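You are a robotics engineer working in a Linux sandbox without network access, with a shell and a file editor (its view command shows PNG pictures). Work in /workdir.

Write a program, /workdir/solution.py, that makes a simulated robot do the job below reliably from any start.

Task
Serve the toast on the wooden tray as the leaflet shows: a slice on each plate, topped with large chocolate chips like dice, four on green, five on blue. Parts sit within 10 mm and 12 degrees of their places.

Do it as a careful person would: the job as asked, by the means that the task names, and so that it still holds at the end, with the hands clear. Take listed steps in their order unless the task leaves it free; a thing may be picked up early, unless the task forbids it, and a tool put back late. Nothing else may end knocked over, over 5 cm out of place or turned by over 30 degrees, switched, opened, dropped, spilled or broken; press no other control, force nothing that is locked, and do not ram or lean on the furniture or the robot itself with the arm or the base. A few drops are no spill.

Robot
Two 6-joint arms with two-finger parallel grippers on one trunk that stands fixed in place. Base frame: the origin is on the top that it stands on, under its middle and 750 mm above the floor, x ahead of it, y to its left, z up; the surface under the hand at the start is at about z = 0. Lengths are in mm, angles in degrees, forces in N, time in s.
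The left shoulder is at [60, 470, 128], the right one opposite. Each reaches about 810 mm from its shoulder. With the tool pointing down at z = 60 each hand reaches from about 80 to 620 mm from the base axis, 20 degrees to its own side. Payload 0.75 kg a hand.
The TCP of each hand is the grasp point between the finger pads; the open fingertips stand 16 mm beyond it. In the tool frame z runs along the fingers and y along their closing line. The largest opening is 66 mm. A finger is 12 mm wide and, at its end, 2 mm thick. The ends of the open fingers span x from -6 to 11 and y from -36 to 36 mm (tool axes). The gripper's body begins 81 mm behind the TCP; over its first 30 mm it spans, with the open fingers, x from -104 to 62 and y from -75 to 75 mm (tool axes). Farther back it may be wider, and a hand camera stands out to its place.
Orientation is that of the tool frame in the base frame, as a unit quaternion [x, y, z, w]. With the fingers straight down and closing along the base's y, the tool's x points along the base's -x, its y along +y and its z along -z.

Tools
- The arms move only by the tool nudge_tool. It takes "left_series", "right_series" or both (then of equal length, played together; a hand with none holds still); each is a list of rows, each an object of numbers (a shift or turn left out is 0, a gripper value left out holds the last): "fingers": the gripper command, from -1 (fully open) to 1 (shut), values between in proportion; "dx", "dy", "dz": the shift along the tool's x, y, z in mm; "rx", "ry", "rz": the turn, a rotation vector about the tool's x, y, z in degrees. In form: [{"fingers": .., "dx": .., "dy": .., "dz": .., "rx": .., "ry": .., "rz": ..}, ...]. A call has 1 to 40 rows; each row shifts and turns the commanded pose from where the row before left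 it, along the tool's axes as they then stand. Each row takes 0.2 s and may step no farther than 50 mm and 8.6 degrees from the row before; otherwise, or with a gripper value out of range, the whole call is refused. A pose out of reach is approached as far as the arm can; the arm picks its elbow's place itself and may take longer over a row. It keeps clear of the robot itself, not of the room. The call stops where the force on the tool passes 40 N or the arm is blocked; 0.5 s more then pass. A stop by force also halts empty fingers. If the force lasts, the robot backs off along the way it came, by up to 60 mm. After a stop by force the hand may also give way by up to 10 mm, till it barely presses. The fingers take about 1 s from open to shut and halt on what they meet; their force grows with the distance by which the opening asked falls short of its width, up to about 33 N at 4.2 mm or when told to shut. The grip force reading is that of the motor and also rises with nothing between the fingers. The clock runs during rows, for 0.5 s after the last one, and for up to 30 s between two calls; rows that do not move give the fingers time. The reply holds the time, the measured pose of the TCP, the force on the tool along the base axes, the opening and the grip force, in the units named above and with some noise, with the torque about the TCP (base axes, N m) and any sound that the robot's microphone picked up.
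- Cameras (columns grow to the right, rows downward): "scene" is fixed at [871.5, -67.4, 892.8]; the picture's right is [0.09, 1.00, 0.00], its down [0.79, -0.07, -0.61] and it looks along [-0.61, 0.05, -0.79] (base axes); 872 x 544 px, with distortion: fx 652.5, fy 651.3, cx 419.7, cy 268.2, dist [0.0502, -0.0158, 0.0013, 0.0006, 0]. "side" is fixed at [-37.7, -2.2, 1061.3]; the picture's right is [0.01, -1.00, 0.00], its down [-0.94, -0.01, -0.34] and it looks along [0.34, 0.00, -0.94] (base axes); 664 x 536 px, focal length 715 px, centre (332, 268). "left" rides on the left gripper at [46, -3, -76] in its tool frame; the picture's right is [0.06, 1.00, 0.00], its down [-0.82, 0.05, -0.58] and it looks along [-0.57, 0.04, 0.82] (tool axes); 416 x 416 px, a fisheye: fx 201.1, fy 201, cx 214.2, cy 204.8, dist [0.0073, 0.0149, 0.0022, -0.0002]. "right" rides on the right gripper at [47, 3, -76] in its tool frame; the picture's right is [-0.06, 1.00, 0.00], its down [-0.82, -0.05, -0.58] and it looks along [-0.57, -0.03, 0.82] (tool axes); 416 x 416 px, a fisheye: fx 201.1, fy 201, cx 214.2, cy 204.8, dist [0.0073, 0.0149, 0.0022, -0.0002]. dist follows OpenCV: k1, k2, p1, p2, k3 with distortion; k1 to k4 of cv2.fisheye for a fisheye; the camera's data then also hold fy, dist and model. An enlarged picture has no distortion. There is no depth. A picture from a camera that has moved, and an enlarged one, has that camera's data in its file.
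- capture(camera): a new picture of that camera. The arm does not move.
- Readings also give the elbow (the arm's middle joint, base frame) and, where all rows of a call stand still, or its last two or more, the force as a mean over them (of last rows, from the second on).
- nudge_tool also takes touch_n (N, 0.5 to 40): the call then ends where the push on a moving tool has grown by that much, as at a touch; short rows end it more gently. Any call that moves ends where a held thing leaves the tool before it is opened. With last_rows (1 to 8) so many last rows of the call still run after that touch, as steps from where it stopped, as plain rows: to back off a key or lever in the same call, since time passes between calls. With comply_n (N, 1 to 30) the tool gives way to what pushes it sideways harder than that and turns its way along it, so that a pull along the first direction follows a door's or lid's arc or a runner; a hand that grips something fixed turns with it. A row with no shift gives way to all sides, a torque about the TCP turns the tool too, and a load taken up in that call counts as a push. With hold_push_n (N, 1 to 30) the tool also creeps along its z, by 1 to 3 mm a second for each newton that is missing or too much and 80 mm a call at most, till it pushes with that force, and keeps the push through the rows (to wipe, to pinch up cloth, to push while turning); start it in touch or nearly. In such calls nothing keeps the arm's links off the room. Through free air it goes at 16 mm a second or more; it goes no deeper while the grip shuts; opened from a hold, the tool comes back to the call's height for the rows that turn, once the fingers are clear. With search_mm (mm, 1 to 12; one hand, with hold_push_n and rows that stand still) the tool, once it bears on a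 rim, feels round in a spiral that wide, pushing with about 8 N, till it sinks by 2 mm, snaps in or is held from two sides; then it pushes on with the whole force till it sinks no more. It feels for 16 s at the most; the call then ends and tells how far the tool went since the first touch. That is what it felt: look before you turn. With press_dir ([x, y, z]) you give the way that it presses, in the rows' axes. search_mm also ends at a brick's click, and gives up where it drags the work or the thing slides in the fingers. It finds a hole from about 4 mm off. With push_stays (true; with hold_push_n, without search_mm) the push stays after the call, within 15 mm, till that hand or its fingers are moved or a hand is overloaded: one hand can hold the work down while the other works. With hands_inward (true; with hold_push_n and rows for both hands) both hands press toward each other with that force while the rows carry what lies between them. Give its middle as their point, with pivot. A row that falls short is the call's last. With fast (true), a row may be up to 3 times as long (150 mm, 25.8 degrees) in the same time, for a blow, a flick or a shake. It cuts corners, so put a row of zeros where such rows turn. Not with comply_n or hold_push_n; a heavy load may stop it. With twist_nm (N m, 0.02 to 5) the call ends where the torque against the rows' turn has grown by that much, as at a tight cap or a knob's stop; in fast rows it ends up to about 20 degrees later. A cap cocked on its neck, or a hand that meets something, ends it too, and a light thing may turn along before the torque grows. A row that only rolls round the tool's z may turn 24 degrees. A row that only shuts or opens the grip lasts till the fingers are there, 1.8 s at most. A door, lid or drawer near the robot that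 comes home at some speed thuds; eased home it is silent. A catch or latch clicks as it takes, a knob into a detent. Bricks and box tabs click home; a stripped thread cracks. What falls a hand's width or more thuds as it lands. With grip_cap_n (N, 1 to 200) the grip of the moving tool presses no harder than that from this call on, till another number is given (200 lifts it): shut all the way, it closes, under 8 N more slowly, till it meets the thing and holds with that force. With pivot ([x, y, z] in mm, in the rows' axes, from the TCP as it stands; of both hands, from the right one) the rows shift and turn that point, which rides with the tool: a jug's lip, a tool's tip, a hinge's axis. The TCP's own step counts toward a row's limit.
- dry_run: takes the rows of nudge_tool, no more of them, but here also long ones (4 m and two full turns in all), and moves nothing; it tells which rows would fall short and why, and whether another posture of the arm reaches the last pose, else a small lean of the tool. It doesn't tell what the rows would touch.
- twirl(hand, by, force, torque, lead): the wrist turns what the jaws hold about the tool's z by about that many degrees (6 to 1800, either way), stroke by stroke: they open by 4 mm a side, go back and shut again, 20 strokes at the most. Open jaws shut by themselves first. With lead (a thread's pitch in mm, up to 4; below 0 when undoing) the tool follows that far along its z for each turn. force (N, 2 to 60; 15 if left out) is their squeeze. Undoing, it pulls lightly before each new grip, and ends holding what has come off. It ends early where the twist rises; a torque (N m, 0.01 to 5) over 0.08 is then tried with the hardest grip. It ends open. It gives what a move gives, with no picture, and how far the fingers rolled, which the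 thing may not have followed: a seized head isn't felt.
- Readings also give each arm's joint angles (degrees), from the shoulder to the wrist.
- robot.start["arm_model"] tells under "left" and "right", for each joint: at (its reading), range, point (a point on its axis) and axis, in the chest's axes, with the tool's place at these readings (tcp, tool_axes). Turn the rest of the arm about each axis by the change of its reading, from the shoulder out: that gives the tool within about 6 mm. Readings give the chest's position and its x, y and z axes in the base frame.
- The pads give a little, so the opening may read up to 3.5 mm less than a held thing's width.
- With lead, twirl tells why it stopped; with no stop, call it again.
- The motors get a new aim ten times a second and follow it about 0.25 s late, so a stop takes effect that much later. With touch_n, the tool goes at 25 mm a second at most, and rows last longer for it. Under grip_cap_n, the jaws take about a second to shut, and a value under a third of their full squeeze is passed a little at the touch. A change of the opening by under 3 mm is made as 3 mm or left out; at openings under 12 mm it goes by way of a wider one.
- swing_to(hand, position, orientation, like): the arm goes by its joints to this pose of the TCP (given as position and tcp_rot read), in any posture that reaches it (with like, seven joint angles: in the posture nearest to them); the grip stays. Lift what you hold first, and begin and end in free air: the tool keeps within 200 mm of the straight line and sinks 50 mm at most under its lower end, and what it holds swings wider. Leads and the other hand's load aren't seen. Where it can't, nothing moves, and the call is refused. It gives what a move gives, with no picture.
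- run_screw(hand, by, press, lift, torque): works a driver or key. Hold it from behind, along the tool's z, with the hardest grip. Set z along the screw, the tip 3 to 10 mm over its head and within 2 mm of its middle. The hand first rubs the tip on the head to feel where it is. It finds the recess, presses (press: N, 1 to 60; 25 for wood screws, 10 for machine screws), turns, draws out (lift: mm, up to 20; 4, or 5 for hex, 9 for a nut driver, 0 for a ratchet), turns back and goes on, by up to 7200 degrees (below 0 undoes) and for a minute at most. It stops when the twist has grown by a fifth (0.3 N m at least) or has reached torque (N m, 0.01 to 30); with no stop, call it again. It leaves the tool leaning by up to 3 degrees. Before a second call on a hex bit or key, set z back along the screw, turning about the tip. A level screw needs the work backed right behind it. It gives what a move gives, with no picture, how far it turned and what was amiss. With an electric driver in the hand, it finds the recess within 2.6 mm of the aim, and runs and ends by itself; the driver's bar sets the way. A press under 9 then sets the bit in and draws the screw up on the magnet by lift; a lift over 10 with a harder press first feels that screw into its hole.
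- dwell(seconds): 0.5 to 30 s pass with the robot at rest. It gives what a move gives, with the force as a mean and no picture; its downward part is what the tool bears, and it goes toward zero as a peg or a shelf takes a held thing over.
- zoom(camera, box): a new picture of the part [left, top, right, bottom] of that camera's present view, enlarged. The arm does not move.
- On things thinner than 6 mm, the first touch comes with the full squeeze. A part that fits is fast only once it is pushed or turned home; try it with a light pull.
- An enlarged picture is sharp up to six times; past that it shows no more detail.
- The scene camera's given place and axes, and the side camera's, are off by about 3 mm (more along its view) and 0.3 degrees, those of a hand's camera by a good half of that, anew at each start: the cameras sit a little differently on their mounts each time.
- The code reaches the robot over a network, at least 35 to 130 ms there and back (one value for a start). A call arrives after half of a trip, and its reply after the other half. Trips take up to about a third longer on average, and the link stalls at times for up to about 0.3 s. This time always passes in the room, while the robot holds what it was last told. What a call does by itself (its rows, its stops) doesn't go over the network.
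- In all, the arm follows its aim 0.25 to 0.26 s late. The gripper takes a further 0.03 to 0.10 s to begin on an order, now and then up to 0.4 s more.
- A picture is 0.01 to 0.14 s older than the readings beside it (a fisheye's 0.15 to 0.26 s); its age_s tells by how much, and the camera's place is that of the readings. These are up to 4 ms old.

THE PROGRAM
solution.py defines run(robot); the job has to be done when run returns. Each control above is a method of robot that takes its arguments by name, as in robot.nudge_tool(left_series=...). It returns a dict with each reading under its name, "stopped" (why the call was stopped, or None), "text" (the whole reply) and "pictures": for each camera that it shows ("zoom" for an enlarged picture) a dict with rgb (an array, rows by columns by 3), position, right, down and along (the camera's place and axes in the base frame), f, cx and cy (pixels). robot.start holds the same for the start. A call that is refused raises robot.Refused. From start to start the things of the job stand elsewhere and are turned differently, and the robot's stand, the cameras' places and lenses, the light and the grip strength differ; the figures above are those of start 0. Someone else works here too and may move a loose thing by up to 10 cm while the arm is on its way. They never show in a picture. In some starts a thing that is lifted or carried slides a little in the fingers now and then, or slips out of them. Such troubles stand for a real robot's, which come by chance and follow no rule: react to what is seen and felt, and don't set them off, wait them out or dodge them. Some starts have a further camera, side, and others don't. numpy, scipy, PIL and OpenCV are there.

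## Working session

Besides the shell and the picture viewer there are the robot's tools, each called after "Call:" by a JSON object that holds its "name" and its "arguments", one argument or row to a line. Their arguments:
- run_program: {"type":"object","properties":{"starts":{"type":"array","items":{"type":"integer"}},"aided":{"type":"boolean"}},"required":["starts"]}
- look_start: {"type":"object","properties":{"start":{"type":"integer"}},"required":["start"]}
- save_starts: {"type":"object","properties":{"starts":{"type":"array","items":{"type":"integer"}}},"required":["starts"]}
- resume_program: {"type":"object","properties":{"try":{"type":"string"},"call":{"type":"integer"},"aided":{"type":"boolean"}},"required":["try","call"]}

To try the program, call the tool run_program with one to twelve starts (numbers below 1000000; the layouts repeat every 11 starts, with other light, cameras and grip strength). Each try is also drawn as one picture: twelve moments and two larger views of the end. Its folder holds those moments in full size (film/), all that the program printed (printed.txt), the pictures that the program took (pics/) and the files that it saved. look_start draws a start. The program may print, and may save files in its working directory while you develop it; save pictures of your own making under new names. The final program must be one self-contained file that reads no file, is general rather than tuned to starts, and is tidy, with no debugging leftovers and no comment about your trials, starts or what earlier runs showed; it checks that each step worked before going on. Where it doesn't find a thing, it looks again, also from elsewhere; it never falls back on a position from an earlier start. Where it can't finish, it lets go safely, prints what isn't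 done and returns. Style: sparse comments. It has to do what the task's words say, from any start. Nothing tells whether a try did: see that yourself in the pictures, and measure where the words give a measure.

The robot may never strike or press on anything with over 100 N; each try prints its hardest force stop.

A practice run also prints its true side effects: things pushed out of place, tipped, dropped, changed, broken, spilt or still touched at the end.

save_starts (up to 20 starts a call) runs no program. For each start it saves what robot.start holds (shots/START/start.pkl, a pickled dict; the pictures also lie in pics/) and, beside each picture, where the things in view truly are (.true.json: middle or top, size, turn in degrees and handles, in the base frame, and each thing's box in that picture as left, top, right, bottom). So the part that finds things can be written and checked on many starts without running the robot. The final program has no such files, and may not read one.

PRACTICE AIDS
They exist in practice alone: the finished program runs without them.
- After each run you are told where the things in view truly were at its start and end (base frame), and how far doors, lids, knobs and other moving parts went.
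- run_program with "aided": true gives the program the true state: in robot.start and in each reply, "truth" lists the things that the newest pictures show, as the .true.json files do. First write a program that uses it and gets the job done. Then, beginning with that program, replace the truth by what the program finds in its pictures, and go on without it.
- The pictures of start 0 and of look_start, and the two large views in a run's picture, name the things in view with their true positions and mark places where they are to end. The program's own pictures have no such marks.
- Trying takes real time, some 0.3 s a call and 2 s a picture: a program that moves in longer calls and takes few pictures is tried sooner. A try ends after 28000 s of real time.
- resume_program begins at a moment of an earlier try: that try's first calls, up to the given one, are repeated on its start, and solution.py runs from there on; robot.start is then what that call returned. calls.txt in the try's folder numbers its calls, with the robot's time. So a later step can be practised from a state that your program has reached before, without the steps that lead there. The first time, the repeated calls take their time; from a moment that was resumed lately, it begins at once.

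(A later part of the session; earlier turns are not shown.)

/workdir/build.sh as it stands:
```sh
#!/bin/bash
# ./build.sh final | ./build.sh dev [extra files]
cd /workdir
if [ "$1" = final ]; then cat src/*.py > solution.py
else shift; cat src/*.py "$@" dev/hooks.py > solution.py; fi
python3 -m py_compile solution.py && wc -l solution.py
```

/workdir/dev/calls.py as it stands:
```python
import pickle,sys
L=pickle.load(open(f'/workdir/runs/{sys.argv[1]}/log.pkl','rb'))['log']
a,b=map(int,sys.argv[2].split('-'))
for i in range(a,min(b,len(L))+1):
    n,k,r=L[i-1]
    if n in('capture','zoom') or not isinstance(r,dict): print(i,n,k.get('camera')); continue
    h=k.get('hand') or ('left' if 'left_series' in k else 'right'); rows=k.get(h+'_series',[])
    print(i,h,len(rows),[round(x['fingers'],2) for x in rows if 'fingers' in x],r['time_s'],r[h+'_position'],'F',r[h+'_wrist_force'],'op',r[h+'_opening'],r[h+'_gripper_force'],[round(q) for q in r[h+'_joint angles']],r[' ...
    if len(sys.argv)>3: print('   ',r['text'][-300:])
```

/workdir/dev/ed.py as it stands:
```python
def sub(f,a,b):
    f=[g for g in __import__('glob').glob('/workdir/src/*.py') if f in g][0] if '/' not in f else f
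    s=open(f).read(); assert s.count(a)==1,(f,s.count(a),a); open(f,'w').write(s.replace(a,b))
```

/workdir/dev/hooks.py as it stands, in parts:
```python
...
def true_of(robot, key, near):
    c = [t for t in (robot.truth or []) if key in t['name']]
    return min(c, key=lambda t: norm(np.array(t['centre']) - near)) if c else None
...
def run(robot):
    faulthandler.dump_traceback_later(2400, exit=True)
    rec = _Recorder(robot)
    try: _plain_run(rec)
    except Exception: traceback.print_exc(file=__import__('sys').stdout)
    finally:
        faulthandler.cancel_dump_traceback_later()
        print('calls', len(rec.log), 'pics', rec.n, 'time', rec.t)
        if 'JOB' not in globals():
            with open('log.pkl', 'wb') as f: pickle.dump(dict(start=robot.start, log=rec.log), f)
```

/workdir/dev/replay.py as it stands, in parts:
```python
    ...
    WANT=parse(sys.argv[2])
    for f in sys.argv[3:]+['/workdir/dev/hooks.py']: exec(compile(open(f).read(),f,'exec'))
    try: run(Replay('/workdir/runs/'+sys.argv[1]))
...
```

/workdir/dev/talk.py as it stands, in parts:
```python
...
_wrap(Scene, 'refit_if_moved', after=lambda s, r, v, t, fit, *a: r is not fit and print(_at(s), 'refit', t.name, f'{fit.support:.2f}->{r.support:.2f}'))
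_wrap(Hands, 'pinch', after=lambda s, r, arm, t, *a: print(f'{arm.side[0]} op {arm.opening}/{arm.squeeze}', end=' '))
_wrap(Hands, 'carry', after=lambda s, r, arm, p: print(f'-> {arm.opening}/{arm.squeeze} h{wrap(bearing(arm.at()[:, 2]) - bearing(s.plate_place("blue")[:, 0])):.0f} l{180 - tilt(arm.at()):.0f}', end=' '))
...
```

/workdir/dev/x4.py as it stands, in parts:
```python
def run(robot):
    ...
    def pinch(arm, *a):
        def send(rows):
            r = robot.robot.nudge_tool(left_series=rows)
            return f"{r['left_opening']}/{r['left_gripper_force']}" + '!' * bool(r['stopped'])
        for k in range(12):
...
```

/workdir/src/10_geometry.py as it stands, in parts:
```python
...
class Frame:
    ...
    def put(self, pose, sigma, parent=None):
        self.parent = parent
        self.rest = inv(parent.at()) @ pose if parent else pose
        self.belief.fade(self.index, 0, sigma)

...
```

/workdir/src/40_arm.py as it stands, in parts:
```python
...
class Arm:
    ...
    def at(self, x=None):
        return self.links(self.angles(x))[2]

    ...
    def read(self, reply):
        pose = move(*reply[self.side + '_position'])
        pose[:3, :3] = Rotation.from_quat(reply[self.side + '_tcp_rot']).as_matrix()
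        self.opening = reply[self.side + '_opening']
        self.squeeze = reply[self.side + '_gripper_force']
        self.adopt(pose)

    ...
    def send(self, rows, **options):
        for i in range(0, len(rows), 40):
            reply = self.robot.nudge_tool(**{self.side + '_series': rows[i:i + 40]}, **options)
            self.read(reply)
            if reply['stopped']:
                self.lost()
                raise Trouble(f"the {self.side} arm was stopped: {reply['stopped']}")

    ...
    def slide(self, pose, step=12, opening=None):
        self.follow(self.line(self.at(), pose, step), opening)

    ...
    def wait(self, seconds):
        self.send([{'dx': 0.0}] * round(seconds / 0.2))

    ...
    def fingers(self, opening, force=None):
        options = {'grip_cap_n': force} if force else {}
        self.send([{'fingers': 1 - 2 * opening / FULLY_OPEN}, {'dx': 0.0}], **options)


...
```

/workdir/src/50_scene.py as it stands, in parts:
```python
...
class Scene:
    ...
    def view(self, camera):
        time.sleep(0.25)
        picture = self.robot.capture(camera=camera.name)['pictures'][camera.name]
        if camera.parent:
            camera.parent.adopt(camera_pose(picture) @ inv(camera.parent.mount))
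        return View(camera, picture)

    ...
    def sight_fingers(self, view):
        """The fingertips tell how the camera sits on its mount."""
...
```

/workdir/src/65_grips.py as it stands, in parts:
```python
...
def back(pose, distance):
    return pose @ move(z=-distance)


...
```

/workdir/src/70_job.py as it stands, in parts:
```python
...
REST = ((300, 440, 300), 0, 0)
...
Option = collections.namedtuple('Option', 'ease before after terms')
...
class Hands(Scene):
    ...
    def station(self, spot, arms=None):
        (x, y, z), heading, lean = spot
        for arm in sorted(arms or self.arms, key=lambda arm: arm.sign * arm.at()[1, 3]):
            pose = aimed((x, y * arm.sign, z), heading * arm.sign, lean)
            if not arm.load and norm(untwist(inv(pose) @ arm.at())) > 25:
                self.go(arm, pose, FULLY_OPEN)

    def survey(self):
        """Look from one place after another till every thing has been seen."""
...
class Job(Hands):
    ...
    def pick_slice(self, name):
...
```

```bash
cd /workdir && python3 - <<'EOF'
exec(open('/workdir/dev/ed.py').read())
sub('/workdir/dev/talk.py',"lambda s, r, arm, t, *a:","lambda s, r, arm, t, *a, **k:")
sub('/workdir/dev/hooks.py',"except Exception: traceback.print_exc(file=__import__('sys').stdout)","except Exception as e: print('CRASH', repr(e), [f'{f.name}:{f.lineno}' for f in traceback.extract_tb(e.__traceback__)[-5:]])")
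import pickle
for s in (0,2,3,4,5,8):
    L=pickle.load(open(f'runs/019_start{s}/log.pkl','rb'))['log']
    c=0
    for i,(n,k,r) in enumerate(L):
        rows=k.get('left_series',[])
        if rows and abs(rows[0].get('fingers',0)-(1-10.8/33))<1e-3:
            c+=1
            if c>3: break
            pr=[x for x in L[:i] if x[0]=='nudge_tool'][-1][2]
            print(s,i+1,pr['time_s'],pr['left_opening'],'|',*[f"{x[2]['time_s']-pr['time_s']:.1f}:{x[2]['left_opening']}/{x[2]['left_gripper_force']}" for x in L[i:i+5] if x[0]=='nudge_tool'])
EOF
cat runs/018*/printed.txt | head -45
```

```text
0 107 254.6 30.0 | 2.2:9.6/9.4 3.4:9.8/9.0 6.2:10.8/0.1 16.0:10.8/0.0 24.6:10.8/0.1
2 138 260.2 29.8 | 1.2:10.0/5.4 3.0:11.4/10.8 5.8:11.2/1.1 15.0:11.2/1.0 20.2:11.2/1.1
3 139 269.3 30.4 | 1.2:11.2/2.7 2.6:11.2/2.6 5.4:11.2/2.6 14.6:11.2/2.3 18.2:11.2/2.6
3 165 332.9 29.8 | 1.2:11.5/2.2 2.4:11.5/1.4 5.2:11.5/2.8 13.4:11.5/2.3
5 107 234.7 30.0 | 2.2:10.1/9.4 3.9:11.4/2.4 6.8:11.4/2.0 16.0:11.4/2.0 22.8:11.4/2.2
5 145 326.3 29.8 | 1.3:11.4/2.5 2.5:11.4/1.6 5.3:11.4/1.8 14.5:11.4/2.2 19.7:11.4/2.0
8 132 296.6 30.1 | 1.2:9.8/7.2 2.4:9.8/9.9 5.2:11.2/2.3 14.3:11.2/2.2 17.5:11.2/2.0
8 158 356.2 30.1 | 1.7:11.5/1.5 3.4:11.2/1.7 4.6:23.4/0.1 6.4:23.4/0.1 8.6:23.4/0.0
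8 187 422.2 29.7 | 1.2:11.2/1.4 2.4:11.5/1.8 5.2:11.5/1.8 14.3:11.5/1.7 16.1:11.5/2.0
11.4
11.4/1.7 11.4/1.9 11.4/1.4 11.4/1.7 11.4/1.3 11.4/1.7 11.4/1.2
11.8/1.7 11.8/1.5 11.8/1.0 11.8/1.5 11.8/0.9 11.8/1.1 11.8/0.9
10.3/5.1 11.8/0.9 11.8/1.5 11.8/1.6 11.8/1.2 11.8/1.7 11.8/1.5
10.3/5.3 11.8/1.8 11.8/1.1 11.8/1.0 11.8/1.3 11.8/1.4 11.8/1.1
11.8/0.8 11.8/1.2 11.8/1.1 11.8/1.4 11.8/1.3 11.8/1.4 11.8/1.7
10.3/5.1 11.8/1.1 11.8/2.0 11.8/1.6 11.8/1.3 11.8/1.4 11.8/1.4
10.3/5.7 11.8/1.0 11.8/1.3 11.8/1.1 11.8/1.9 11.8/1.6 11.8/0.5
11.8/1.6 11.8/1.3 11.8/1.5 11.8/1.6 11.8/1.4 11.8/0.9 11.8/1.0
10.3/5.7 11.8/1.4 11.8/0.8 11.8/1.1 11.8/1.2 11.8/1.2 11.8/1.8
10.3/5.7 11.8/1.3 11.8/1.5 11.8/1.3 11.8/1.4 11.8/2.0 11.8/1.7
11.8/2.0 11.8/0.6 11.8/1.2 11.8/1.0 11.8/1.2 11.8/1.6 11.8/1.4
10.3/5.7 11.8/1.7 11.8/1.3 11.8/1.5 11.8/1.1 11.8/1.4 11.8/1.4

calls 42 pics 12 time 147.6
11
11.6/1.4 11.6/1.7 11.6/1.7 11.6/1.9 11.6/1.5 11.6/2.5 11.6/1.6
11.3/2.4 11.3/2.4 11.3/2.5 11.3/2.3 11.3/2.1 11.3/2.6 11.3/2.3
11.7/2.0 11.6/2.5 11.4/2.1 11.4/2.4 11.4/1.9 11.4/1.8 11.4/2.1
10.2/9.2 11.4/1.7 11.4/2.4 11.4/1.8 11.4/1.9 11.4/1.6 11.4/2.5
14.3/0.1 10.0/6.5 11.6/1.6 11.6/1.8 11.6/1.2 11.6/2.3 11.6/1.4
10.3/5.1 11.6/1.5 11.6/1.4 11.6/1.9 11.6/1.7 11.6/1.6 11.6/1.5
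11.3/2.1 11.3/2.1 11.3/2.0 11.3/2.4 11.3/1.6 11.3/2.6 11.3/1.7
10.2/9.3 11.4/1.7 11.4/1.5 11.4/2.0 11.4/2.3 11.4/2.3 11.4/1.7
11.6/1.5 11.6/1.7 11.6/1.8 11.6/1.6 11.6/1.1 11.6/1.6 11.6/1.2
11.6/11.5 11.6/1.7 11.6/1.5 11.6/1.4 11.6/1.3 11.6/2.2 11.6/2.2
11.6/8.9 11.6/2.0 11.6/1.9 11.6/1.9 11.6/1.9 11.6/2.3 11.6/1.7
10.3/5.8 13.9/0.3 11.6/1.9 11.6/1.1 11.6/1.8 11.6/1.6 11.6/2.1

calls 44 pics 12 time 158.2
10.5
10.8/2.8 10.8/3.2 10.8/3.6 10.8/2.9 10.8/3.0 10.8/3.0 10.8/3.1
10.8/3.4 10.8/2.9 10.8/2.7 10.8/3.3 10.8/2.7 10.8/2.9 10.8/3.1
10.1/0.0 10.1/0.1 10.1/0.1 10.1/0.0 10.1/0.1 10.1/0.2 10.1/0.1
10.1/0.0 10.1/0.1 10.1/0.1 10.1/0.0 10.1/0.1 10.1/0.1 10.1/0.1
10.1/0.1 10.1/0.0 10.1/0.0 10.1/0.0 10.1/0.0 10.1/0.1 10.1/0.1
10.1/0.0 10.1/0.2 10.1/0.0 10.1/0.0 10.1/0.0 10.1/0.1 10.1/0.1
10.1/0.0 10.1/0.2 10.1/0.0 10.1/0.0 10.1/0.1 10.1/0.1 10.1/0.2
10.1/0.2 10.1/0.1 10.1/0.1 10.1/0.2 10.1/0.0 10.1/0.1 10.1/0.1
10.1/0.0 10.1/0.2 10.1/0.0 10.1/0.1 10.1/0.0 10.1/0.0 10.1/0.0
10.1/0.1 10.1/0.1 10.1/0.0 10.1/0.0 10.1/0.1 10.1/0.0 10.1/0.1
10.1/0.1 10.1/0.1 10.1/0.0 10.1/0.1 10.1/0.0 10.1/0.0 10.1/0.1
10.1/0.1 10.1/0.0 10.1/0.0 10.1/0.0 10.1/0.1 10.1/0.1 10.1/0.0

calls 39 pics 12 time 144.1
```

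```bash
cd /workdir
python3 dev/calls.py 019_start4 132-142; cat > dev/x5.py <<'EOF'


def run(robot):
    R = robot.robot
    r = R.dry_run(left_series=[{'dx': 0.0}]); print(list(r), r['text'])
    def send(rows, **k):
        return R.nudge_tool(left_series=rows, **k)
    for frm, ask in [(30, 10.8)] * 4 + [(15, 11.4)] * 3 + [(18, 11)] * 3 + [(15, 13), (15, 13.4), (15, 14), (14, 12.2), (14, 12.2), (20, 18), (20, 19), (10, 9), (10, 8)]:
        send([{'fingers': 1 - 40 / 33}]); p = send([{'fingers': 1 - frm / 33}] + [{'dx': 0.0}] * 5)
        out = [send([{'fingers': 1 - ask / 33}])] + [R.dwell(seconds=0.5) for _ in range(4)]
        print(frm, ask, p['left_opening'], '|', *[f"{x['time_s'] - p['time_s']:.1f}:{x['left_opening']}/{x['left_gripper_force']}" for x in out])
EOF
./build.sh dev dev/x5.py
```

```text
132 right 4 [] 259.1 [462.4, 112.4, 108.8] F [-2.3, -3.7, 0.3] op 29.9 0.0 [48, 48, 0, 70, 118, 31, -125] 
133 right 2 [] 260.1 [464.5, 118.1, 106.6] F [-3.1, -4.1, 1.0] op 29.9 0.2 [48, 49, 0, 68, 116, 30, -122] 
134 right 2 [0.67] 262.1 [464.4, 118.6, 106.4] F [-0.9, -2.1, 1.0] op 10.8 0.1 [48, 49, 0, 68, 117, 30, -122] 
135 right 3 [] 263.3 [464.4, 118.6, 106.4] F [-1.1, -3.1, 1.6] op 10.8 0.1 [48, 49, 0, 68, 117, 30, -122] 
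136 left 3 [] 264.5 [303.5, 445.4, 296.8] F [0.2, -0.4, -1.4] op 66.1 0.1 [8, -20, 0, 97, -3, 103, 7] 
137 right 3 [] 265.6 [464.4, 118.6, 106.4] F [-1.7, -2.0, -0.2] op 10.8 0.2 [48, 49, 0, 68, 117, 30, -122] 
138 right 2 [0.31] 266.8 [464.2, 119.4, 106.0] F [-3.5, -2.9, 0.5] op 22.9 0.1 [48, 49, 0, 67, 116, 30, -122] 
139 right 6 [] 268.6 [457.9, 91.5, 113.2] F [3.8, 4.2, -1.9] op 22.9 0.1 [47, 44, 0, 77, 120, 32, -127] 
140 right 8 [] 270.8 [458.3, 91.9, 151.7] F [0.5, 1.2, -2.6] op 22.9 0.0 [47, 40, 0, 75, 110, 30, -116] 
141 right 8 [] 273.0 [455.5, 91.5, 192.0] F [-0.6, 0.2, -3.3] op 22.9 0.0 [47, 37, 0, 73, 101, 29, -105] 
142 right 20 [-1.0] 277.6 [231.2, -252.7, 331.3] F [-0.1, -0.2, -1.9] op 66.1 0.0 [48, -11, 0, 82, 6, 111, -22] 
1658 solution.py
```

Call:
{"name": "run_program", "arguments": {
  "starts": [0],
  "aided": true
}}

```text
start 0: the program ran to its end; ended at 166 s after 134 calls; force stops 0; side effects: none; picture: runs/020_start0/film.png
truly, at the start (base frame, mm): wooden tray middle [255.0, 17.0, 9.0], turned 22.0 degrees; green plate middle [122.0, 290.0, 10.0], turned 72.0 degrees; toast slice middle [349.0, 329.0, 67.0], turned -109.0 degrees; large chocolate chip middle [478.0, -306.0, 10.0], turned -107.0 degrees; large chocolate chip middle [516.0, -292.0, 10.0], turned -60.0 degrees; large chocolate chip middle [529.0, -254.0, 10.0], turned -13.0 degrees; large chocolate chip middle [507.0, -219.0, 10.0], turned 34.0 degrees; blue plate middle [201.0, -276.0, 10.0], turned 52.0 degrees; toast slice middle [398.0, 312.0, 67.0], turned -109.0 degrees; large chocolate chip middle [466.0, -215.0, 10.0], turned 81.0 degrees; large chocolate chip middle [438.0, -244.0, 10.0], turned 128.0 degrees; large chocolate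 chip middle [443.0, -285.0, 10.0], turned 175.0 degrees; large chocolate chip middle [492.0, -273.0, 10.0], turned -138.0 degrees; large chocolate chip middle [472.0, -246.0, 10.0], turned -91.0 degrees; wide yellow dish middle [482.0, -259.0, 16.0], turned -107.0 degrees; leaflet middle [569.0, 83.0, 133.0], turned -91.0 degrees
truly, at the end (base frame, mm): wooden tray middle [255.0, 17.0, 9.0], turned 22.0 degrees; green plate middle [122.0, 290.0, 10.0], turned 72.0 degrees; toast slice middle [349.0, 329.0, 67.0], turned -109.0 degrees; large chocolate chip middle [478.0, -306.0, 10.0], turned -107.0 degrees; large chocolate chip middle [516.0, -292.0, 10.0], turned -60.0 degrees; large chocolate chip middle [529.0, -254.0, 10.0], turned -13.0 degrees; large chocolate chip middle [507.0, -219.0, 10.0], turned 34.0 degrees; blue plate middle [201.0, -276.0, 10.0], turned 52.0 degrees; toast slice middle [398.0, 312.0, 67.0], turned -109.0 degrees; large chocolate chip middle [466.0, -215.0, 10.0], turned 81.0 degrees; large chocolate chip middle [438.0, -244.0, 10.0], turned 128.0 degrees; large chocolate chip middle [443.0, -285.0, 10.0], turned 175.0 degrees; large chocolate chip middle [492.0, -273.0, 10.0], turned -138.0 degrees; large chocolate chip middle [472.0, -246.0, 10.0], turned -91.0 degrees; wide yellow dish middle [482.0, -259.0, 16.0], turned -107.0 degrees; leaflet middle [569.0, 83.0, 133.0], turned -91.0 degrees
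['stopped', 'text', 'every row is in reach', 'truth', 'pictures'] every row is in reach
30 10.8 30.0 | 1.2:11.0/0.0 2.3:11.0/0.0 3.4:11.0/0.1 4.5:11.0/0.1 5.6:11.0/0.0
30 10.8 30.0 | 1.0:11.0/0.1 2.1:11.0/0.1 3.2:11.0/0.0 4.3:11.0/0.1 5.4:11.0/0.0
30 10.8 30.0 | 1.0:11.0/0.0 2.1:11.0/0.1 3.2:11.0/0.0 4.3:11.0/0.0 5.4:11.0/0.0
30 10.8 30.0 | 1.2:11.0/0.0 2.3:11.0/0.1 3.4:11.0/0.0 4.5:11.0/0.1 5.6:11.0/0.0
15 11.4 15.0 | 1.3:11.0/0.0 2.4:11.0/0.1 3.5:11.0/0.1 4.6:11.0/0.1 5.7:11.0/0.1
15 11.4 15.0 | 0.8:11.0/0.1 1.9:11.0/0.1 3.0:11.0/0.0 4.1:11.0/0.0 5.2:11.0/0.1
15 11.4 15.0 | 1.3:11.0/0.0 2.4:11.0/0.0 3.7:11.0/0.0 4.8:11.0/0.1 5.8:11.0/0.0
18 11 18.0 | 1.0:11.0/0.2 2.1:11.0/0.1 3.1:11.0/0.0 4.2:11.0/0.0 5.3:11.0/0.1
18 11 18.0 | 1.0:11.0/0.1 2.1:11.0/0.0 3.2:11.0/0.0 4.3:11.0/0.1 5.4:11.0/0.1
18 11 18.0 | 1.0:11.0/0.0 2.1:11.0/0.1 3.2:11.0/0.0 4.3:11.0/0.0 5.4:11.0/0.0
15 13 15.0 | 1.4:12.0/0.1 2.4:12.0/0.0 3.6:12.0/0.2 4.6:12.0/0.1 5.7:12.0/0.1
15 13.4 15.0 | 0.8:15.0/0.0 2.0:15.0/0.2 3.0:15.0/0.0 4.1:15.0/0.0 5.2:15.0/0.1
15 14 15.0 | 0.8:15.0/0.0 1.9:15.0/0.0 3.0:15.0/0.0 4.0:15.0/0.0 5.1:15.0/0.0
14 12.2 14.0 | 0.7:14.0/0.0 1.9:14.0/0.0 2.9:14.0/0.1 4.0:14.0/0.1 5.1:14.0/0.0
14 12.2 14.0 | 0.8:14.0/0.1 1.9:14.0/0.1 3.0:14.0/0.1 4.1:14.0/0.1 5.2:14.0/0.1
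20 18 20.0 | 0.8:17.0/0.1 1.9:17.0/0.1 3.0:17.0/0.0 4.1:17.0/0.0 5.2:17.0/0.0
20 19 20.0 | 0.8:20.0/0.0 1.9:20.0/0.0 3.0:20.0/0.2 4.1:20.0/0.0 5.2:20.0/0.0
10 9 10.0 | 0.8:10.0/0.2 1.9:10.0/0.1 3.0:10.0/0.1 4.1:10.0/0.1 5.2:10.0/0.0
10 8 10.0 | 1.3:8.4/0.1 2.4:8.4/0.1 3.5:8.4/0.1 4.6:8.4/0.0 5.6:8.4/0.0
calls 0 pics 0 time 0
```

```bash
cd /workdir && python3 - <<'EOF'
import pickle
L=pickle.load(open(f'runs/019_start4/log.pkl','rb'))['log']
for i,(n,k,r) in enumerate(L):
    for h in ('left','right'):
        rows=k.get(h+'_series',[])
        if rows and abs(rows[0].get('fingers',0)-(1-10.8/33))<1e-3:
            pr=[x for x in L[:i] if x[0]=='nudge_tool'][-1][2]
            print(h,i+1,sum(x[0]=='capture' for x in L[:i]),pr[h+'_position'],pr[h+'_opening'],'|',*[f"{x[2]['time_s']-pr['time_s']:.1f}:{x[2][h+'_opening']}/{x[2][h+'_gripper_force']}" for x in L[i:i+2] if x[0]=='nudge_tool'])
t=[r['truth'] for n,k,r in L if n=='capture']
print([x for x in t[40] if 'slice' in x['name']]); print([x for x in t[-2] if 'slice' in x['name']])
EOF
timeout 500 python3 dev/replay.py 019_start4 39,40,49,50 | tail -2
```

```text
right 134 40 [464.5, 118.1, 106.6] 29.9 | 2.0:10.8/0.1 3.2:10.8/0.1
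right 165 50 [463.6, 117.8, 104.5] 30.1 | 1.2:11.0/0.1 2.4:11.0/0.1
right 194 60 [464.5, 117.3, 105.9] 30.4 | 1.2:10.4/0.4 2.3:10.4/0.4
right 224 70 [465.1, 116.2, 107.4] 30.1 | 1.2:11.0/0.2 2.4:11.0/0.1
right 253 80 [465.5, 114.5, 104.5] 29.7 | 1.2:10.6/0.1 2.4:10.6/0.0
right 282 90 [464.6, 114.3, 104.5] 30.1 | 1.4:11.0/0.1 2.6:11.0/0.0
right 315 100 [465.1, 116.6, 107.2] 30.1 | 1.2:11.0/0.0 2.4:11.0/0.0
[{'name': 'toast slice', 'centre': [399.0, 173.0, 67.0], 'size': [86.0, 110.0, 12.0], 'yaw': -104.0, 'tilt': 90, 'foot_top_z': [12.0, 122.0]}, {'name': 'toast slice', 'centre': [450.0, 161.0, 67.0], 'size': [86.0, 110.0, 12.0], 'yaw': -104.0, 'tilt': 90, 'foot_top_z': [12.0, 122.0]}]
[{'name': 'toast slice', 'centre': [399.0, 173.0, 67.0], 'size': [86.0, 110.0, 12.0], 'yaw': -104.0, 'tilt': 90, 'foot_top_z': [12.0, 122.0]}, {'name': 'toast slice', 'centre': [451.0, 160.0, 67.0], 'size': [86.0, 110.0, 12.0], 'yaw': -104.0, 'tilt': 90, 'foot_top_z': [12.0, 122.0]}]
CRASH Trouble('no success with: slice on the green plate') ['run:37', 'run:478', 'serve:466']
calls 334 pics 108 time 675.5
```

View /workdir/pics/m.png

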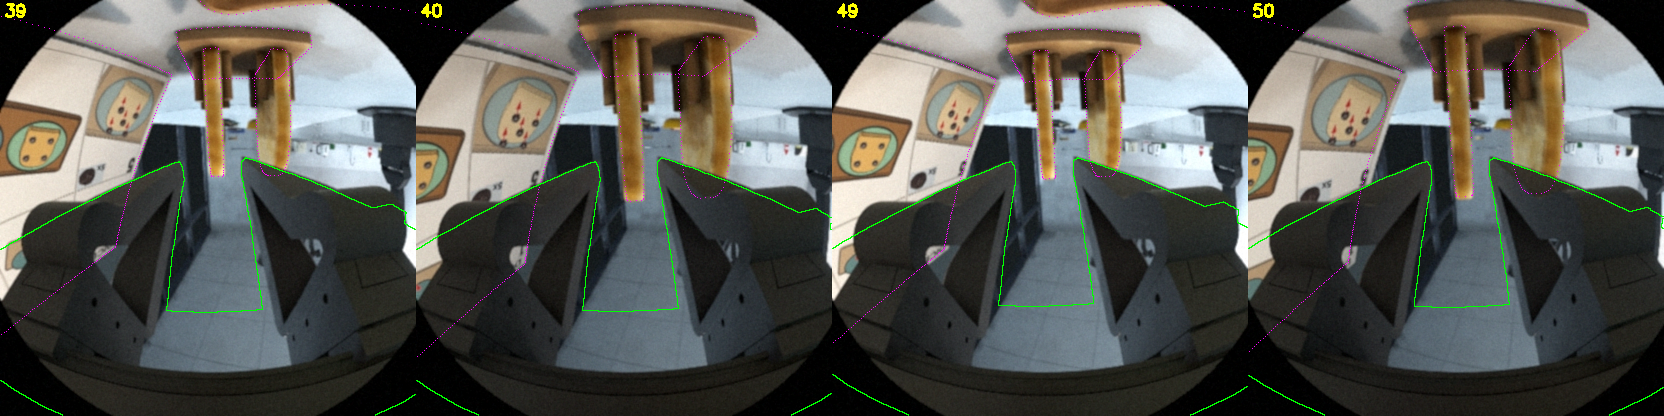

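```bash
cd /workdir
cat > dev/x6.py <<'EOF'


def run(robot):
    job = Job(robot)
    for arm in job.arms:
        job.sight_fingers(job.view(arm.camera))
    job.survey()
    job.station(REST)
    key = round(true_of(robot, 'tray', np.zeros(3))['centre'][0])
    pats = {255: ['trick', 'cap'], 245: ['trick', 'cap1'], 287: ['trickcap', 'trick']}[key]
    job.slice_places = lambda arm, *a: [Option(1, arm.at(), None, None)]
    def pinch(arm, *a):
        def send(rows, **k):
            t = arm.robot.t
            try: arm.send(rows, **k); bang = ''
            except Trouble: bang = '!'
            return f"{arm.robot.t - t:.1f}:{arm.opening}/{arm.squeeze}" + bang
        pat = pats.pop(0); print(pat)
        for k in range(10):
            arm.fingers(30, 200); arm.wait(0.4)
            if pat.startswith('trick'):
                arm.fingers(14); arm.wait(0.4)
                pre = f'{arm.opening}/{arm.squeeze}'
                first = send([{'fingers': 1 - (arm.opening - 2.1) / 33}], **({'grip_cap_n': 3} if 'cap' in pat else {}))
            else:
                pre = arm.opening
                first = send([{'fingers': 1 - 11 / 33}], grip_cap_n=1 if '1' in pat else 2)
            print(pre, first, *[send([{'dx': 0.0}])[4:] for _ in range(3)])
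            if arm.squeeze < 0.4 and arm.opening < 11.6: break
        arm.fingers(30, 200); arm.slide(back(arm.at(), 70))
        a[0].put(a[0].at(), np.zeros(6)); a[0].known = True
        raise Trouble
    job.pinch = pinch
    for _ in range(2):
        try: job.pick_slice('green')
        except Trouble as e: print(e)
EOF
./build.sh dev dev/x6.py
```

```text
1683 solution.py
```

Call:
{"name": "run_program", "arguments": {
  "starts": [0,8,2],
  "aided": true
}}

```text
start 0: the program ran to its end; ended at 128 s after 77 calls; force stops 0; side effects: none; picture: runs/021_start0/film.png
truly, at the start (base frame, mm): wooden tray middle [255.0, 17.0, 9.0], turned 22.0 degrees; green plate middle [122.0, 290.0, 10.0], turned 72.0 degrees; toast slice middle [349.0, 329.0, 67.0], turned -109.0 degrees; large chocolate chip middle [478.0, -306.0, 10.0], turned -107.0 degrees; large chocolate chip middle [516.0, -292.0, 10.0], turned -60.0 degrees; large chocolate chip middle [529.0, -254.0, 10.0], turned -13.0 degrees; large chocolate chip middle [507.0, -219.0, 10.0], turned 34.0 degrees; blue plate middle [201.0, -276.0, 10.0], turned 52.0 degrees; toast slice middle [398.0, 312.0, 67.0], turned -109.0 degrees; large chocolate chip middle [466.0, -215.0, 10.0], turned 81.0 degrees; large chocolate chip middle [438.0, -244.0, 10.0], turned 128.0 degrees; large chocolate chip middle [443.0, -285.0, 10.0], turned 175.0 degrees; large chocolate chip middle [492.0, -273.0, 10.0], turned -138.0 degrees; large chocolate chip middle [472.0, -246.0, 10.0], turned -91.0 degrees; wide yellow dish middle [482.0, -259.0, 16.0], turned -107.0 degrees; leaflet middle [569.0, 83.0, 133.0], turned -91.0 degrees
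truly, at the end (base frame, mm): wooden tray middle [255.0, 17.0, 9.0], turned 22.0 degrees; green plate middle [122.0, 290.0, 10.0], turned 72.0 degrees; toast slice middle [349.0, 329.0, 67.0], turned -110.0 degrees; large chocolate chip middle [478.0, -306.0, 10.0], turned -107.0 degrees; large chocolate chip middle [516.0, -292.0, 10.0], turned -60.0 degrees; large chocolate chip middle [529.0, -254.0, 10.0], turned -13.0 degrees; large chocolate chip middle [507.0, -219.0, 10.0], turned 34.0 degrees; blue plate middle [201.0, -276.0, 10.0], turned 52.0 degrees; toast slice middle [397.0, 312.0, 67.0], turned -109.0 degrees; large chocolate chip middle [466.0, -215.0, 10.0], turned 81.0 degrees; large chocolate chip middle [438.0, -244.0, 10.0], turned 128.0 degrees; large chocolate chip middle [443.0, -285.0, 10.0], turned 175.0 degrees; large chocolate chip middle [492.0, -273.0, 10.0], turned -138.0 degrees; large chocolate chip middle [472.0, -246.0, 10.0], turned -91.0 degrees; wooden toast stand middle [373.0, 320.0, 28.0], turned -109.0 degrees; leaflet middle [569.0, 83.0, 133.0], turned -91.0 degrees
trick
14.0/0.1 0.8:11.6/1.7 11.6/2.1 11.6/2.1 11.6/1.6
13.6/0.0 1.4:11.0/0.1 11.0/0.1 11.0/0.0 11.0/0.1

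cap
30.0 1.8:11.6/1.7 11.6/1.8 11.6/1.6 11.6/1.8
29.6 1.9:10.6/8.0 11.6/2.3 11.6/2.4 11.6/2.3
29.6 1.8:11.4/2.3 11.4/2.2 11.4/2.8 11.4/2.0
30.4 1.8:10.6/4.6 14.0/0.1 10.4/0.2 10.6/0.0

calls 77 pics 14 time 127.6

start 8: the program ran to its end; ended at 202 s after 153 calls; force stops 0; side effects: none; picture: runs/021_start8/film.png
truly, at the start (base frame, mm): wooden tray middle [245.0, 0.0, 9.0], turned -90.0 degrees; green plate middle [18.0, 178.0, 10.0], turned -17.0 degrees; toast slice middle [334.0, 283.0, 67.0], turned -94.0 degrees; large chocolate chip middle [378.0, -335.0, 10.0], turned -81.0 degrees; large chocolate chip middle [407.0, -305.0, 10.0], turned -34.0 degrees; large chocolate chip middle [402.0, -265.0, 10.0], turned 13.0 degrees; large chocolate chip middle [367.0, -244.0, 10.0], turned 60.0 degrees; blue plate middle [123.0, -274.0, 10.0], turned 179.0 degrees; toast slice middle [386.0, 280.0, 67.0], turned -94.0 degrees; large chocolate chip middle [329.0, -257.0, 10.0], turned 107.0 degrees; large chocolate chip middle [316.0, -296.0, 10.0], turned 154.0 degrees; large chocolate chip middle [338.0, -330.0, 10.0], turned -159.0 degrees; large chocolate chip middle [377.0, -299.0, 10.0], turned -112.0 degrees; large chocolate chip middle [347.0, -282.0, 10.0], turned -65.0 degrees; wide yellow dish middle [362.0, -290.0, 16.0], turned -81.0 degrees; leaflet middle [572.0, 28.0, 133.0], turned -90.0 degrees
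truly, at the end (base frame, mm): wooden tray middle [245.0, 0.0, 9.0], turned -90.0 degrees; green plate middle [18.0, 178.0, 10.0], turned -17.0 degrees; toast slice middle [333.0, 283.0, 67.0], turned -95.0 degrees; large chocolate chip middle [378.0, -335.0, 10.0], turned -81.0 degrees; large chocolate chip middle [407.0, -305.0, 10.0], turned -34.0 degrees; large chocolate chip middle [402.0, -265.0, 10.0], turned 13.0 degrees; large chocolate chip middle [367.0, -244.0, 10.0], turned 60.0 degrees; blue plate middle [123.0, -274.0, 10.0], turned 179.0 degrees; toast slice middle [385.0, 279.0, 67.0], turned -94.0 degrees; large chocolate chip middle [329.0, -257.0, 10.0], turned 107.0 degrees; large chocolate chip middle [316.0, -296.0, 10.0], turned 154.0 degrees; large chocolate chip middle [338.0, -330.0, 10.0], turned -159.0 degrees; large chocolate chip middle [377.0, -299.0, 10.0], turned -112.0 degrees; large chocolate chip middle [347.0, -282.0, 10.0], turned -65.0 degrees; wooden toast stand middle [360.0, 281.0, 28.0], turned -94.0 degrees; leaflet middle [572.0, 28.0, 133.0], turned -90.0 degrees
trick
14.0/0.2 1.3:11.5/1.4 11.5/1.9 11.5/1.7 11.5/1.6
14.3/0.1 1.4:11.9/1.2 11.9/0.4 11.9/0.9 11.9/0.9
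13.6/0.0 1.3:11.5/0.9 11.5/1.8 11.5/1.8 11.5/1.5
13.6/0.0 1.3:11.5/1.6 11.5/0.9 11.5/1.7 11.5/0.9
13.6/0.1 1.4:10.1/4.9 11.5/0.9 11.5/1.1 11.5/1.0
13.6/0.2 1.3:11.5/1.7 11.5/1.4 11.5/1.1 11.5/1.7
13.6/0.0 1.3:11.5/1.7 11.5/1.2 11.5/0.9 11.5/1.1
13.6/0.1 1.6:14.3/0.2 11.5/1.3 11.5/1.2 11.5/1.5
13.6/0.1 1.3:10.1/5.2 11.5/1.2 11.5/1.4 11.5/1.5
13.6/0.0 1.3:11.5/0.0 11.5/0.1 11.5/0.1 11.5/0.1

cap1
29.7 1.8:11.2/1.1 11.2/2.3 11.2/1.4 11.2/1.4
30.4 1.8:11.5/1.3 11.5/1.0 11.5/1.6 11.5/1.3
29.7 1.8:11.2/1.9 11.2/2.4 11.2/1.9 11.2/2.1
30.4 1.8:11.5/1.4 11.5/1.7 11.5/1.0 11.5/0.8
29.7 1.9:11.2/2.4 11.2/2.1 11.2/2.3 11.2/1.8
30.4 1.9:8.0/24.2 11.5/0.1 11.5/0.0 11.5/0.1

calls 153 pics 14 time 202.1

start 2: the program ran to its end; ended at 179 s after 137 calls; force stops 0; side effects: none; picture: runs/021_start2/film.png
truly, at the start (base frame, mm): wooden tray middle [287.0, 28.0, 9.0], turned 177.0 degrees; green plate middle [172.0, 271.0, 10.0], turned -28.0 degrees; toast slice middle [374.0, 240.0, 67.0], turned -90.0 degrees; large chocolate chip middle [486.0, -421.0, 10.0], turned -115.0 degrees; large chocolate chip middle [526.0, -413.0, 10.0], turned -68.0 degrees; large chocolate chip middle [544.0, -376.0, 10.0], turned -21.0 degrees; large chocolate chip middle [527.0, -339.0, 10.0], turned 26.0 degrees; blue plate middle [150.0, -197.0, 10.0], turned 11.0 degrees; toast slice middle [426.0, 239.0, 67.0], turned -90.0 degrees; large chocolate chip middle [487.0, -329.0, 10.0], turned 73.0 degrees; large chocolate chip middle [455.0, -354.0, 10.0], turned 120.0 degrees; large chocolate chip middle [454.0, -395.0, 10.0], turned 167.0 degrees; large chocolate chip middle [504.0, -390.0, 10.0], turned -146.0 degrees; large chocolate chip middle [489.0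, -360.0, 10.0], turned -99.0 degrees; wooden toast stand middle [400.0, 239.0, 28.0], turned -90.0 degrees; wide yellow dish middle [497.0, -375.0, 16.0], turned -115.0 degrees
truly, at the end (base frame, mm): wooden tray middle [287.0, 28.0, 9.0], turned 177.0 degrees; green plate middle [172.0, 271.0, 10.0], turned -28.0 degrees; toast slice middle [375.0, 240.0, 67.0], turned -91.0 degrees; large chocolate chip middle [486.0, -421.0, 10.0], turned -115.0 degrees; large chocolate chip middle [526.0, -413.0, 10.0], turned -68.0 degrees; large chocolate chip middle [544.0, -376.0, 10.0], turned -21.0 degrees; large chocolate chip middle [527.0, -339.0, 10.0], turned 26.0 degrees; blue plate middle [150.0, -197.0, 10.0], turned 11.0 degrees; toast slice middle [427.0, 239.0, 67.0], turned -91.0 degrees; large chocolate chip middle [487.0, -329.0, 10.0], turned 73.0 degrees; large chocolate chip middle [455.0, -354.0, 10.0], turned 120.0 degrees; large chocolate chip middle [454.0, -395.0, 10.0], turned 167.0 degrees; large chocolate chip middle [504.0, -390.0, 10.0], turned -146.0 degrees; large chocolate chip middle [489.0, -360.0, 10.0], turned -99.0 degrees; wooden toast stand middle [401.0, 239.0, 28.0], turned -91.0 degrees; leaflet middle [634.0, -11.0, 133.0], turned -90.0 degrees
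trickcap
14.0/0.1 1.3:12.0/0.1 12.0/0.0 12.0/0.0 12.0/0.1
14.0/0.0 1.3:10.4/0.4 10.4/0.3 10.4/1.0 10.4/0.4
14.4/0.0 1.3:11.2/0.0 11.2/0.1 11.2/0.0 11.2/0.0

trick
14.0/0.0 0.8:11.6/1.4 11.6/2.3 11.6/1.4 11.6/1.8
14.4/0.0 0.8:11.8/1.1 11.8/1.3 11.8/0.7 11.8/1.2
13.8/0.0 1.2:11.4/1.8 11.4/2.3 11.4/1.7 11.4/1.8
14.4/0.1 0.8:11.6/0.5 11.6/1.0 11.6/0.6 11.6/1.3
13.6/0.0 1.0:10.2/5.7 11.6/1.8 11.6/1.5 11.6/1.2
13.6/0.0 1.2:11.6/0.1 11.6/0.1 11.6/0.1 11.6/0.0
13.6/0.0 1.3:11.6/0.1 11.6/0.0 11.6/0.1 11.6/0.0
13.6/0.1 1.3:11.6/0.1 11.6/0.2 11.6/0.1 11.6/0.1
13.6/0.1 1.3:11.4/0.1 11.4/0.1 11.4/0.1 11.4/0.0

calls 137 pics 14 time 178.9
```

```bash
cd /workdir
python3 - <<'EOF'
s=open('/workdir/dev/x6.py').read()
a=s.index("        pat = pats.pop(0)"); b=s.index("        arm.fingers(30, 200); arm.slide")
s=s[:a]+"""        for k in range(10):
            ops = []
            for j in range(12):
                arm.send([{'fingers': 1 - (45 + j) / 33, 'dx': 0.02}, {'fingers': 1 - 29.5 / 33, 'dx': -0.02}] + [{'dx': 0.0}] * 3)
                ops.append(arm.opening)
                if 0.35 < arm.opening % 1 < 0.65: break
            first = send([{'fingers': 1 - (10.65 + arm.opening % 1) / 33}], grip_cap_n=200)
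            print(*ops, '|', first, *[send([{'dx': 0.0}] * n)[4:] for n in (1, 1, 10)])
            if arm.squeeze < 0.4: break
"""+s[b:]
s=s.replace("    key = round(true_of(robot, 'tray', np.zeros(3))['centre'][0])\n","").replace("    pats = {255: ['trick', 'cap'], 245: ['trick', 'cap1'], 287: ['trickcap', 'trick']}[key]\n","")
open('/workdir/dev/x6.py','w').write(s)
EOF
./build.sh dev dev/x6.py
```

```text
1678 solution.py
```

Call:
{"name": "run_program", "arguments": {
  "starts": [0,8],
  "aided": true
}}

```text
start 0: the program ran to its end; ended at 311 s after 167 calls; force stops 0; side effects: none; picture: runs/022_start0/film.png
truly, at the start (base frame, mm): wooden tray middle [255.0, 17.0, 9.0], turned 22.0 degrees; green plate middle [122.0, 290.0, 10.0], turned 72.0 degrees; toast slice middle [349.0, 329.0, 67.0], turned -109.0 degrees; large chocolate chip middle [478.0, -306.0, 10.0], turned -107.0 degrees; large chocolate chip middle [516.0, -292.0, 10.0], turned -60.0 degrees; large chocolate chip middle [529.0, -254.0, 10.0], turned -13.0 degrees; large chocolate chip middle [507.0, -219.0, 10.0], turned 34.0 degrees; blue plate middle [201.0, -276.0, 10.0], turned 52.0 degrees; toast slice middle [398.0, 312.0, 67.0], turned -109.0 degrees; large chocolate chip middle [466.0, -215.0, 10.0], turned 81.0 degrees; large chocolate chip middle [438.0, -244.0, 10.0], turned 128.0 degrees; large chocolate chip middle [443.0, -285.0, 10.0], turned 175.0 degrees; large chocolate chip middle [492.0, -273.0, 10.0], turned -138.0 degrees; large chocolate chip middle [472.0, -246.0, 10.0], turned -91.0 degrees; wide yellow dish middle [482.0, -259.0, 16.0], turned -107.0 degrees; leaflet middle [569.0, 83.0, 133.0], turned -91.0 degrees
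truly, at the end (base frame, mm): wooden tray middle [255.0, 17.0, 9.0], turned 22.0 degrees; green plate middle [122.0, 290.0, 10.0], turned 72.0 degrees; toast slice middle [348.0, 326.0, 67.0], turned -109.0 degrees; large chocolate chip middle [478.0, -306.0, 10.0], turned -107.0 degrees; large chocolate chip middle [516.0, -292.0, 10.0], turned -60.0 degrees; large chocolate chip middle [529.0, -254.0, 10.0], turned -13.0 degrees; large chocolate chip middle [507.0, -219.0, 10.0], turned 34.0 degrees; blue plate middle [201.0, -276.0, 10.0], turned 52.0 degrees; toast slice middle [399.0, 312.0, 67.0], turned -109.0 degrees; large chocolate chip middle [466.0, -215.0, 10.0], turned 81.0 degrees; large chocolate chip middle [438.0, -244.0, 10.0], turned 128.0 degrees; large chocolate chip middle [443.0, -285.0, 10.0], turned 175.0 degrees; large chocolate chip middle [492.0, -273.0, 10.0], turned -138.0 degrees; large chocolate chip middle [472.0, -246.0, 10.0], turned -91.0 degrees; wooden toast stand middle [373.0, 320.0, 28.0], turned -109.0 degrees; leaflet middle [569.0, 83.0, 133.0], turned -91.0 degrees
30.0 29.8 29.8 29.6 | 1.0:10.4/6.0 10.0/7.5 11.6/1.8 11.6/2.1
29.6 | 1.1:10.4/5.6 11.6/1.5 11.6/1.2 11.6/1.5
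29.6 | 1.0:10.4/5.7 11.6/2.3 11.6/1.1 11.6/1.8
29.6 | 1.4:12.8/2.5 10.0/8.1 11.6/1.7 11.6/1.4
29.6 | 1.0:10.4/5.1 10.0/7.6 11.6/1.8 11.6/1.8
29.6 | 1.0:10.4/5.7 11.6/1.2 11.6/1.7 11.6/1.6
29.6 | 1.2:10.4/6.2 10.4/3.4 11.6/2.2 11.6/1.7
29.6 | 1.2:10.4/6.5 11.6/2.0 11.6/1.5 11.6/1.6
29.6 | 1.0:10.4/6.2 11.6/1.3 11.6/1.8 11.6/2.1
29.4 | 1.1:10.4/6.2 10.0/7.9 11.4/2.2 11.4/1.7

30.0 30.0 30.0 30.0 29.8 29.8 29.6 | 1.0:10.4/5.5 11.6/2.0 11.6/2.1 11.6/1.4
29.6 | 1.2:10.4/5.4 10.0/8.1 11.6/1.6 11.6/1.6
29.4 | 1.0:10.2/7.1 11.4/2.3 11.4/2.0 11.4/1.9
29.2 30.0 30.0 30.0 29.8 29.8 29.8 29.8 29.8 29.8 29.8 29.8 | 1.1:10.4/5.2 11.8/1.0 11.8/1.1 11.8/0.9
29.8 29.8 29.6 | 1.0:11.4/2.4 11.4/2.4 11.4/1.9 11.4/1.7
29.4 | 1.0:10.4/6.3 10.0/8.0 9.8/9.5 10.2/9.1
29.8 29.8 29.8 29.8 29.6 | 1.0:10.4/6.6 10.0/8.3 11.6/1.8 11.6/2.1
29.6 | 1.0:10.4/6.1 10.0/8.3 11.6/2.3 11.6/1.5
29.4 | 1.8:10.8/10.8 10.0/8.7 9.8/8.0 9.8/8.3
29.8 29.8 29.6 | 1.0:10.4/6.8 10.0/8.5 11.6/2.0 11.6/1.4

calls 167 pics 14 time 310.7

start 8: the program ran to its end; ended at 339 s after 181 calls; force stops 0; side effects: none; picture: runs/022_start8/film.png
truly, at the start (base frame, mm): wooden tray middle [245.0, 0.0, 9.0], turned -90.0 degrees; green plate middle [18.0, 178.0, 10.0], turned -17.0 degrees; toast slice middle [334.0, 283.0, 67.0], turned -94.0 degrees; large chocolate chip middle [378.0, -335.0, 10.0], turned -81.0 degrees; large chocolate chip middle [407.0, -305.0, 10.0], turned -34.0 degrees; large chocolate chip middle [402.0, -265.0, 10.0], turned 13.0 degrees; large chocolate chip middle [367.0, -244.0, 10.0], turned 60.0 degrees; blue plate middle [123.0, -274.0, 10.0], turned 179.0 degrees; toast slice middle [386.0, 280.0, 67.0], turned -94.0 degrees; large chocolate chip middle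 [329.0, -257.0, 10.0], turned 107.0 degrees; large chocolate chip middle [316.0, -296.0, 10.0], turned 154.0 degrees; large chocolate chip middle [338.0, -330.0, 10.0], turned -159.0 degrees; large chocolate chip middle [377.0, -299.0, 10.0], turned -112.0 degrees; large chocolate chip middle [347.0, -282.0, 10.0], turned -65.0 degrees; wide yellow dish middle [362.0, -290.0, 16.0], turned -81.0 degrees; leaflet middle [572.0, 28.0, 133.0], turned -90.0 degrees
truly, at the end (base frame, mm): wooden tray middle [245.0, 0.0, 9.0], turned -90.0 degrees; green plate middle [18.0, 178.0, 10.0], turned -17.0 degrees; toast slice middle [332.0, 284.0, 67.0], turned -95.0 degrees; large chocolate chip middle [378.0, -335.0, 10.0], turned -81.0 degrees; large chocolate chip middle [407.0, -305.0, 10.0], turned -34.0 degrees; large chocolate chip middle [402.0, -265.0, 10.0], turned 13.0 degrees; large chocolate chip middle [367.0, -244.0, 10.0], turned 60.0 degrees; blue plate middle [123.0, -274.0, 10.0], turned 179.0 degrees; toast slice middle [384.0, 280.0, 67.0], turned -95.0 degrees; large chocolate chip middle [329.0, -257.0, 10.0], turned 107.0 degrees; large chocolate chip middle [316.0, -296.0, 10.0], turned 154.0 degrees; large chocolate chip middle [338.0, -330.0, 10.0], turned -159.0 degrees; large chocolate chip middle [377.0, -299.0, 10.0], turned -112.0 degrees; large chocolate chip middle [347.0, -282.0, 10.0], turned -65.0 degrees; wooden toast stand middle [359.0, 281.0, 28.0], turned -95.0 degrees; leaflet middle [572.0, 28.0, 133.0], turned -90.0 degrees
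30.1 30.1 30.1 30.1 30.1 30.1 30.1 30.1 29.4 | 1.0:10.1/4.6 9.4/8.2 11.2/1.9 11.2/2.4
29.0 29.0 29.0 29.0 29.4 | 1.0:10.1/6.3 11.5/2.0 11.5/1.7 11.5/1.8
29.4 | 1.4:13.3/1.5 9.4/7.9 12.2/2.2 11.5/1.6
29.4 | 1.2:10.1/5.8 11.5/1.3 11.5/1.4 11.5/1.1
29.4 | 1.0:10.1/5.4 9.4/8.1 11.2/1.7 11.2/2.0
29.0 29.0 29.0 29.0 29.0 29.7 29.7 29.7 29.7 29.7 29.7 29.7 | 1.0:10.1/6.1 11.5/0.9 11.5/1.5 11.5/1.1
29.4 | 1.4:13.3/1.4 9.4/7.6 10.1/7.7 11.2/1.4
29.4 | 1.6:9.8/6.8 11.5/1.9 11.5/1.8 11.5/1.3
29.4 | 1.0:10.1/5.8 11.2/1.4 11.2/1.7 11.2/1.7
29.4 | 1.0:9.8/6.3 11.2/1.5 11.2/2.0 11.2/1.7

30.1 30.1 30.1 29.4 | 1.0:11.2/2.5 11.2/2.6 11.2/2.1 11.2/2.3
29.0 29.0 29.0 29.7 29.7 29.7 29.0 29.7 29.7 29.7 29.7 29.0 | 1.1:10.1/5.0 10.8/2.5 10.8/2.3 10.8/2.5
29.0 30.1 30.1 30.1 29.7 29.7 29.7 29.4 | 2.4:10.1/8.3 11.2/1.6 11.2/2.0 11.2/2.2
29.4 | 1.0:10.1/6.0 9.8/8.0 11.2/2.2 11.2/1.8
29.4 | 1.0:10.1/6.8 11.5/1.5 11.5/1.8 11.5/2.1
29.4 | 1.0:10.1/5.5 9.8/7.3 11.2/2.0 11.2/1.4
29.4 | 1.8:11.5/1.8 11.5/1.4 11.5/1.9 11.5/2.4
29.4 | 1.9:11.5/1.6 11.5/1.7 11.5/1.6 11.5/2.1
29.4 | 1.0:10.1/5.6 9.8/7.6 11.2/2.1 11.2/2.2
29.4 | 1.9:10.1/9.8 11.2/2.4 11.2/2.3 11.2/1.7

calls 181 pics 14 time 339.0
```

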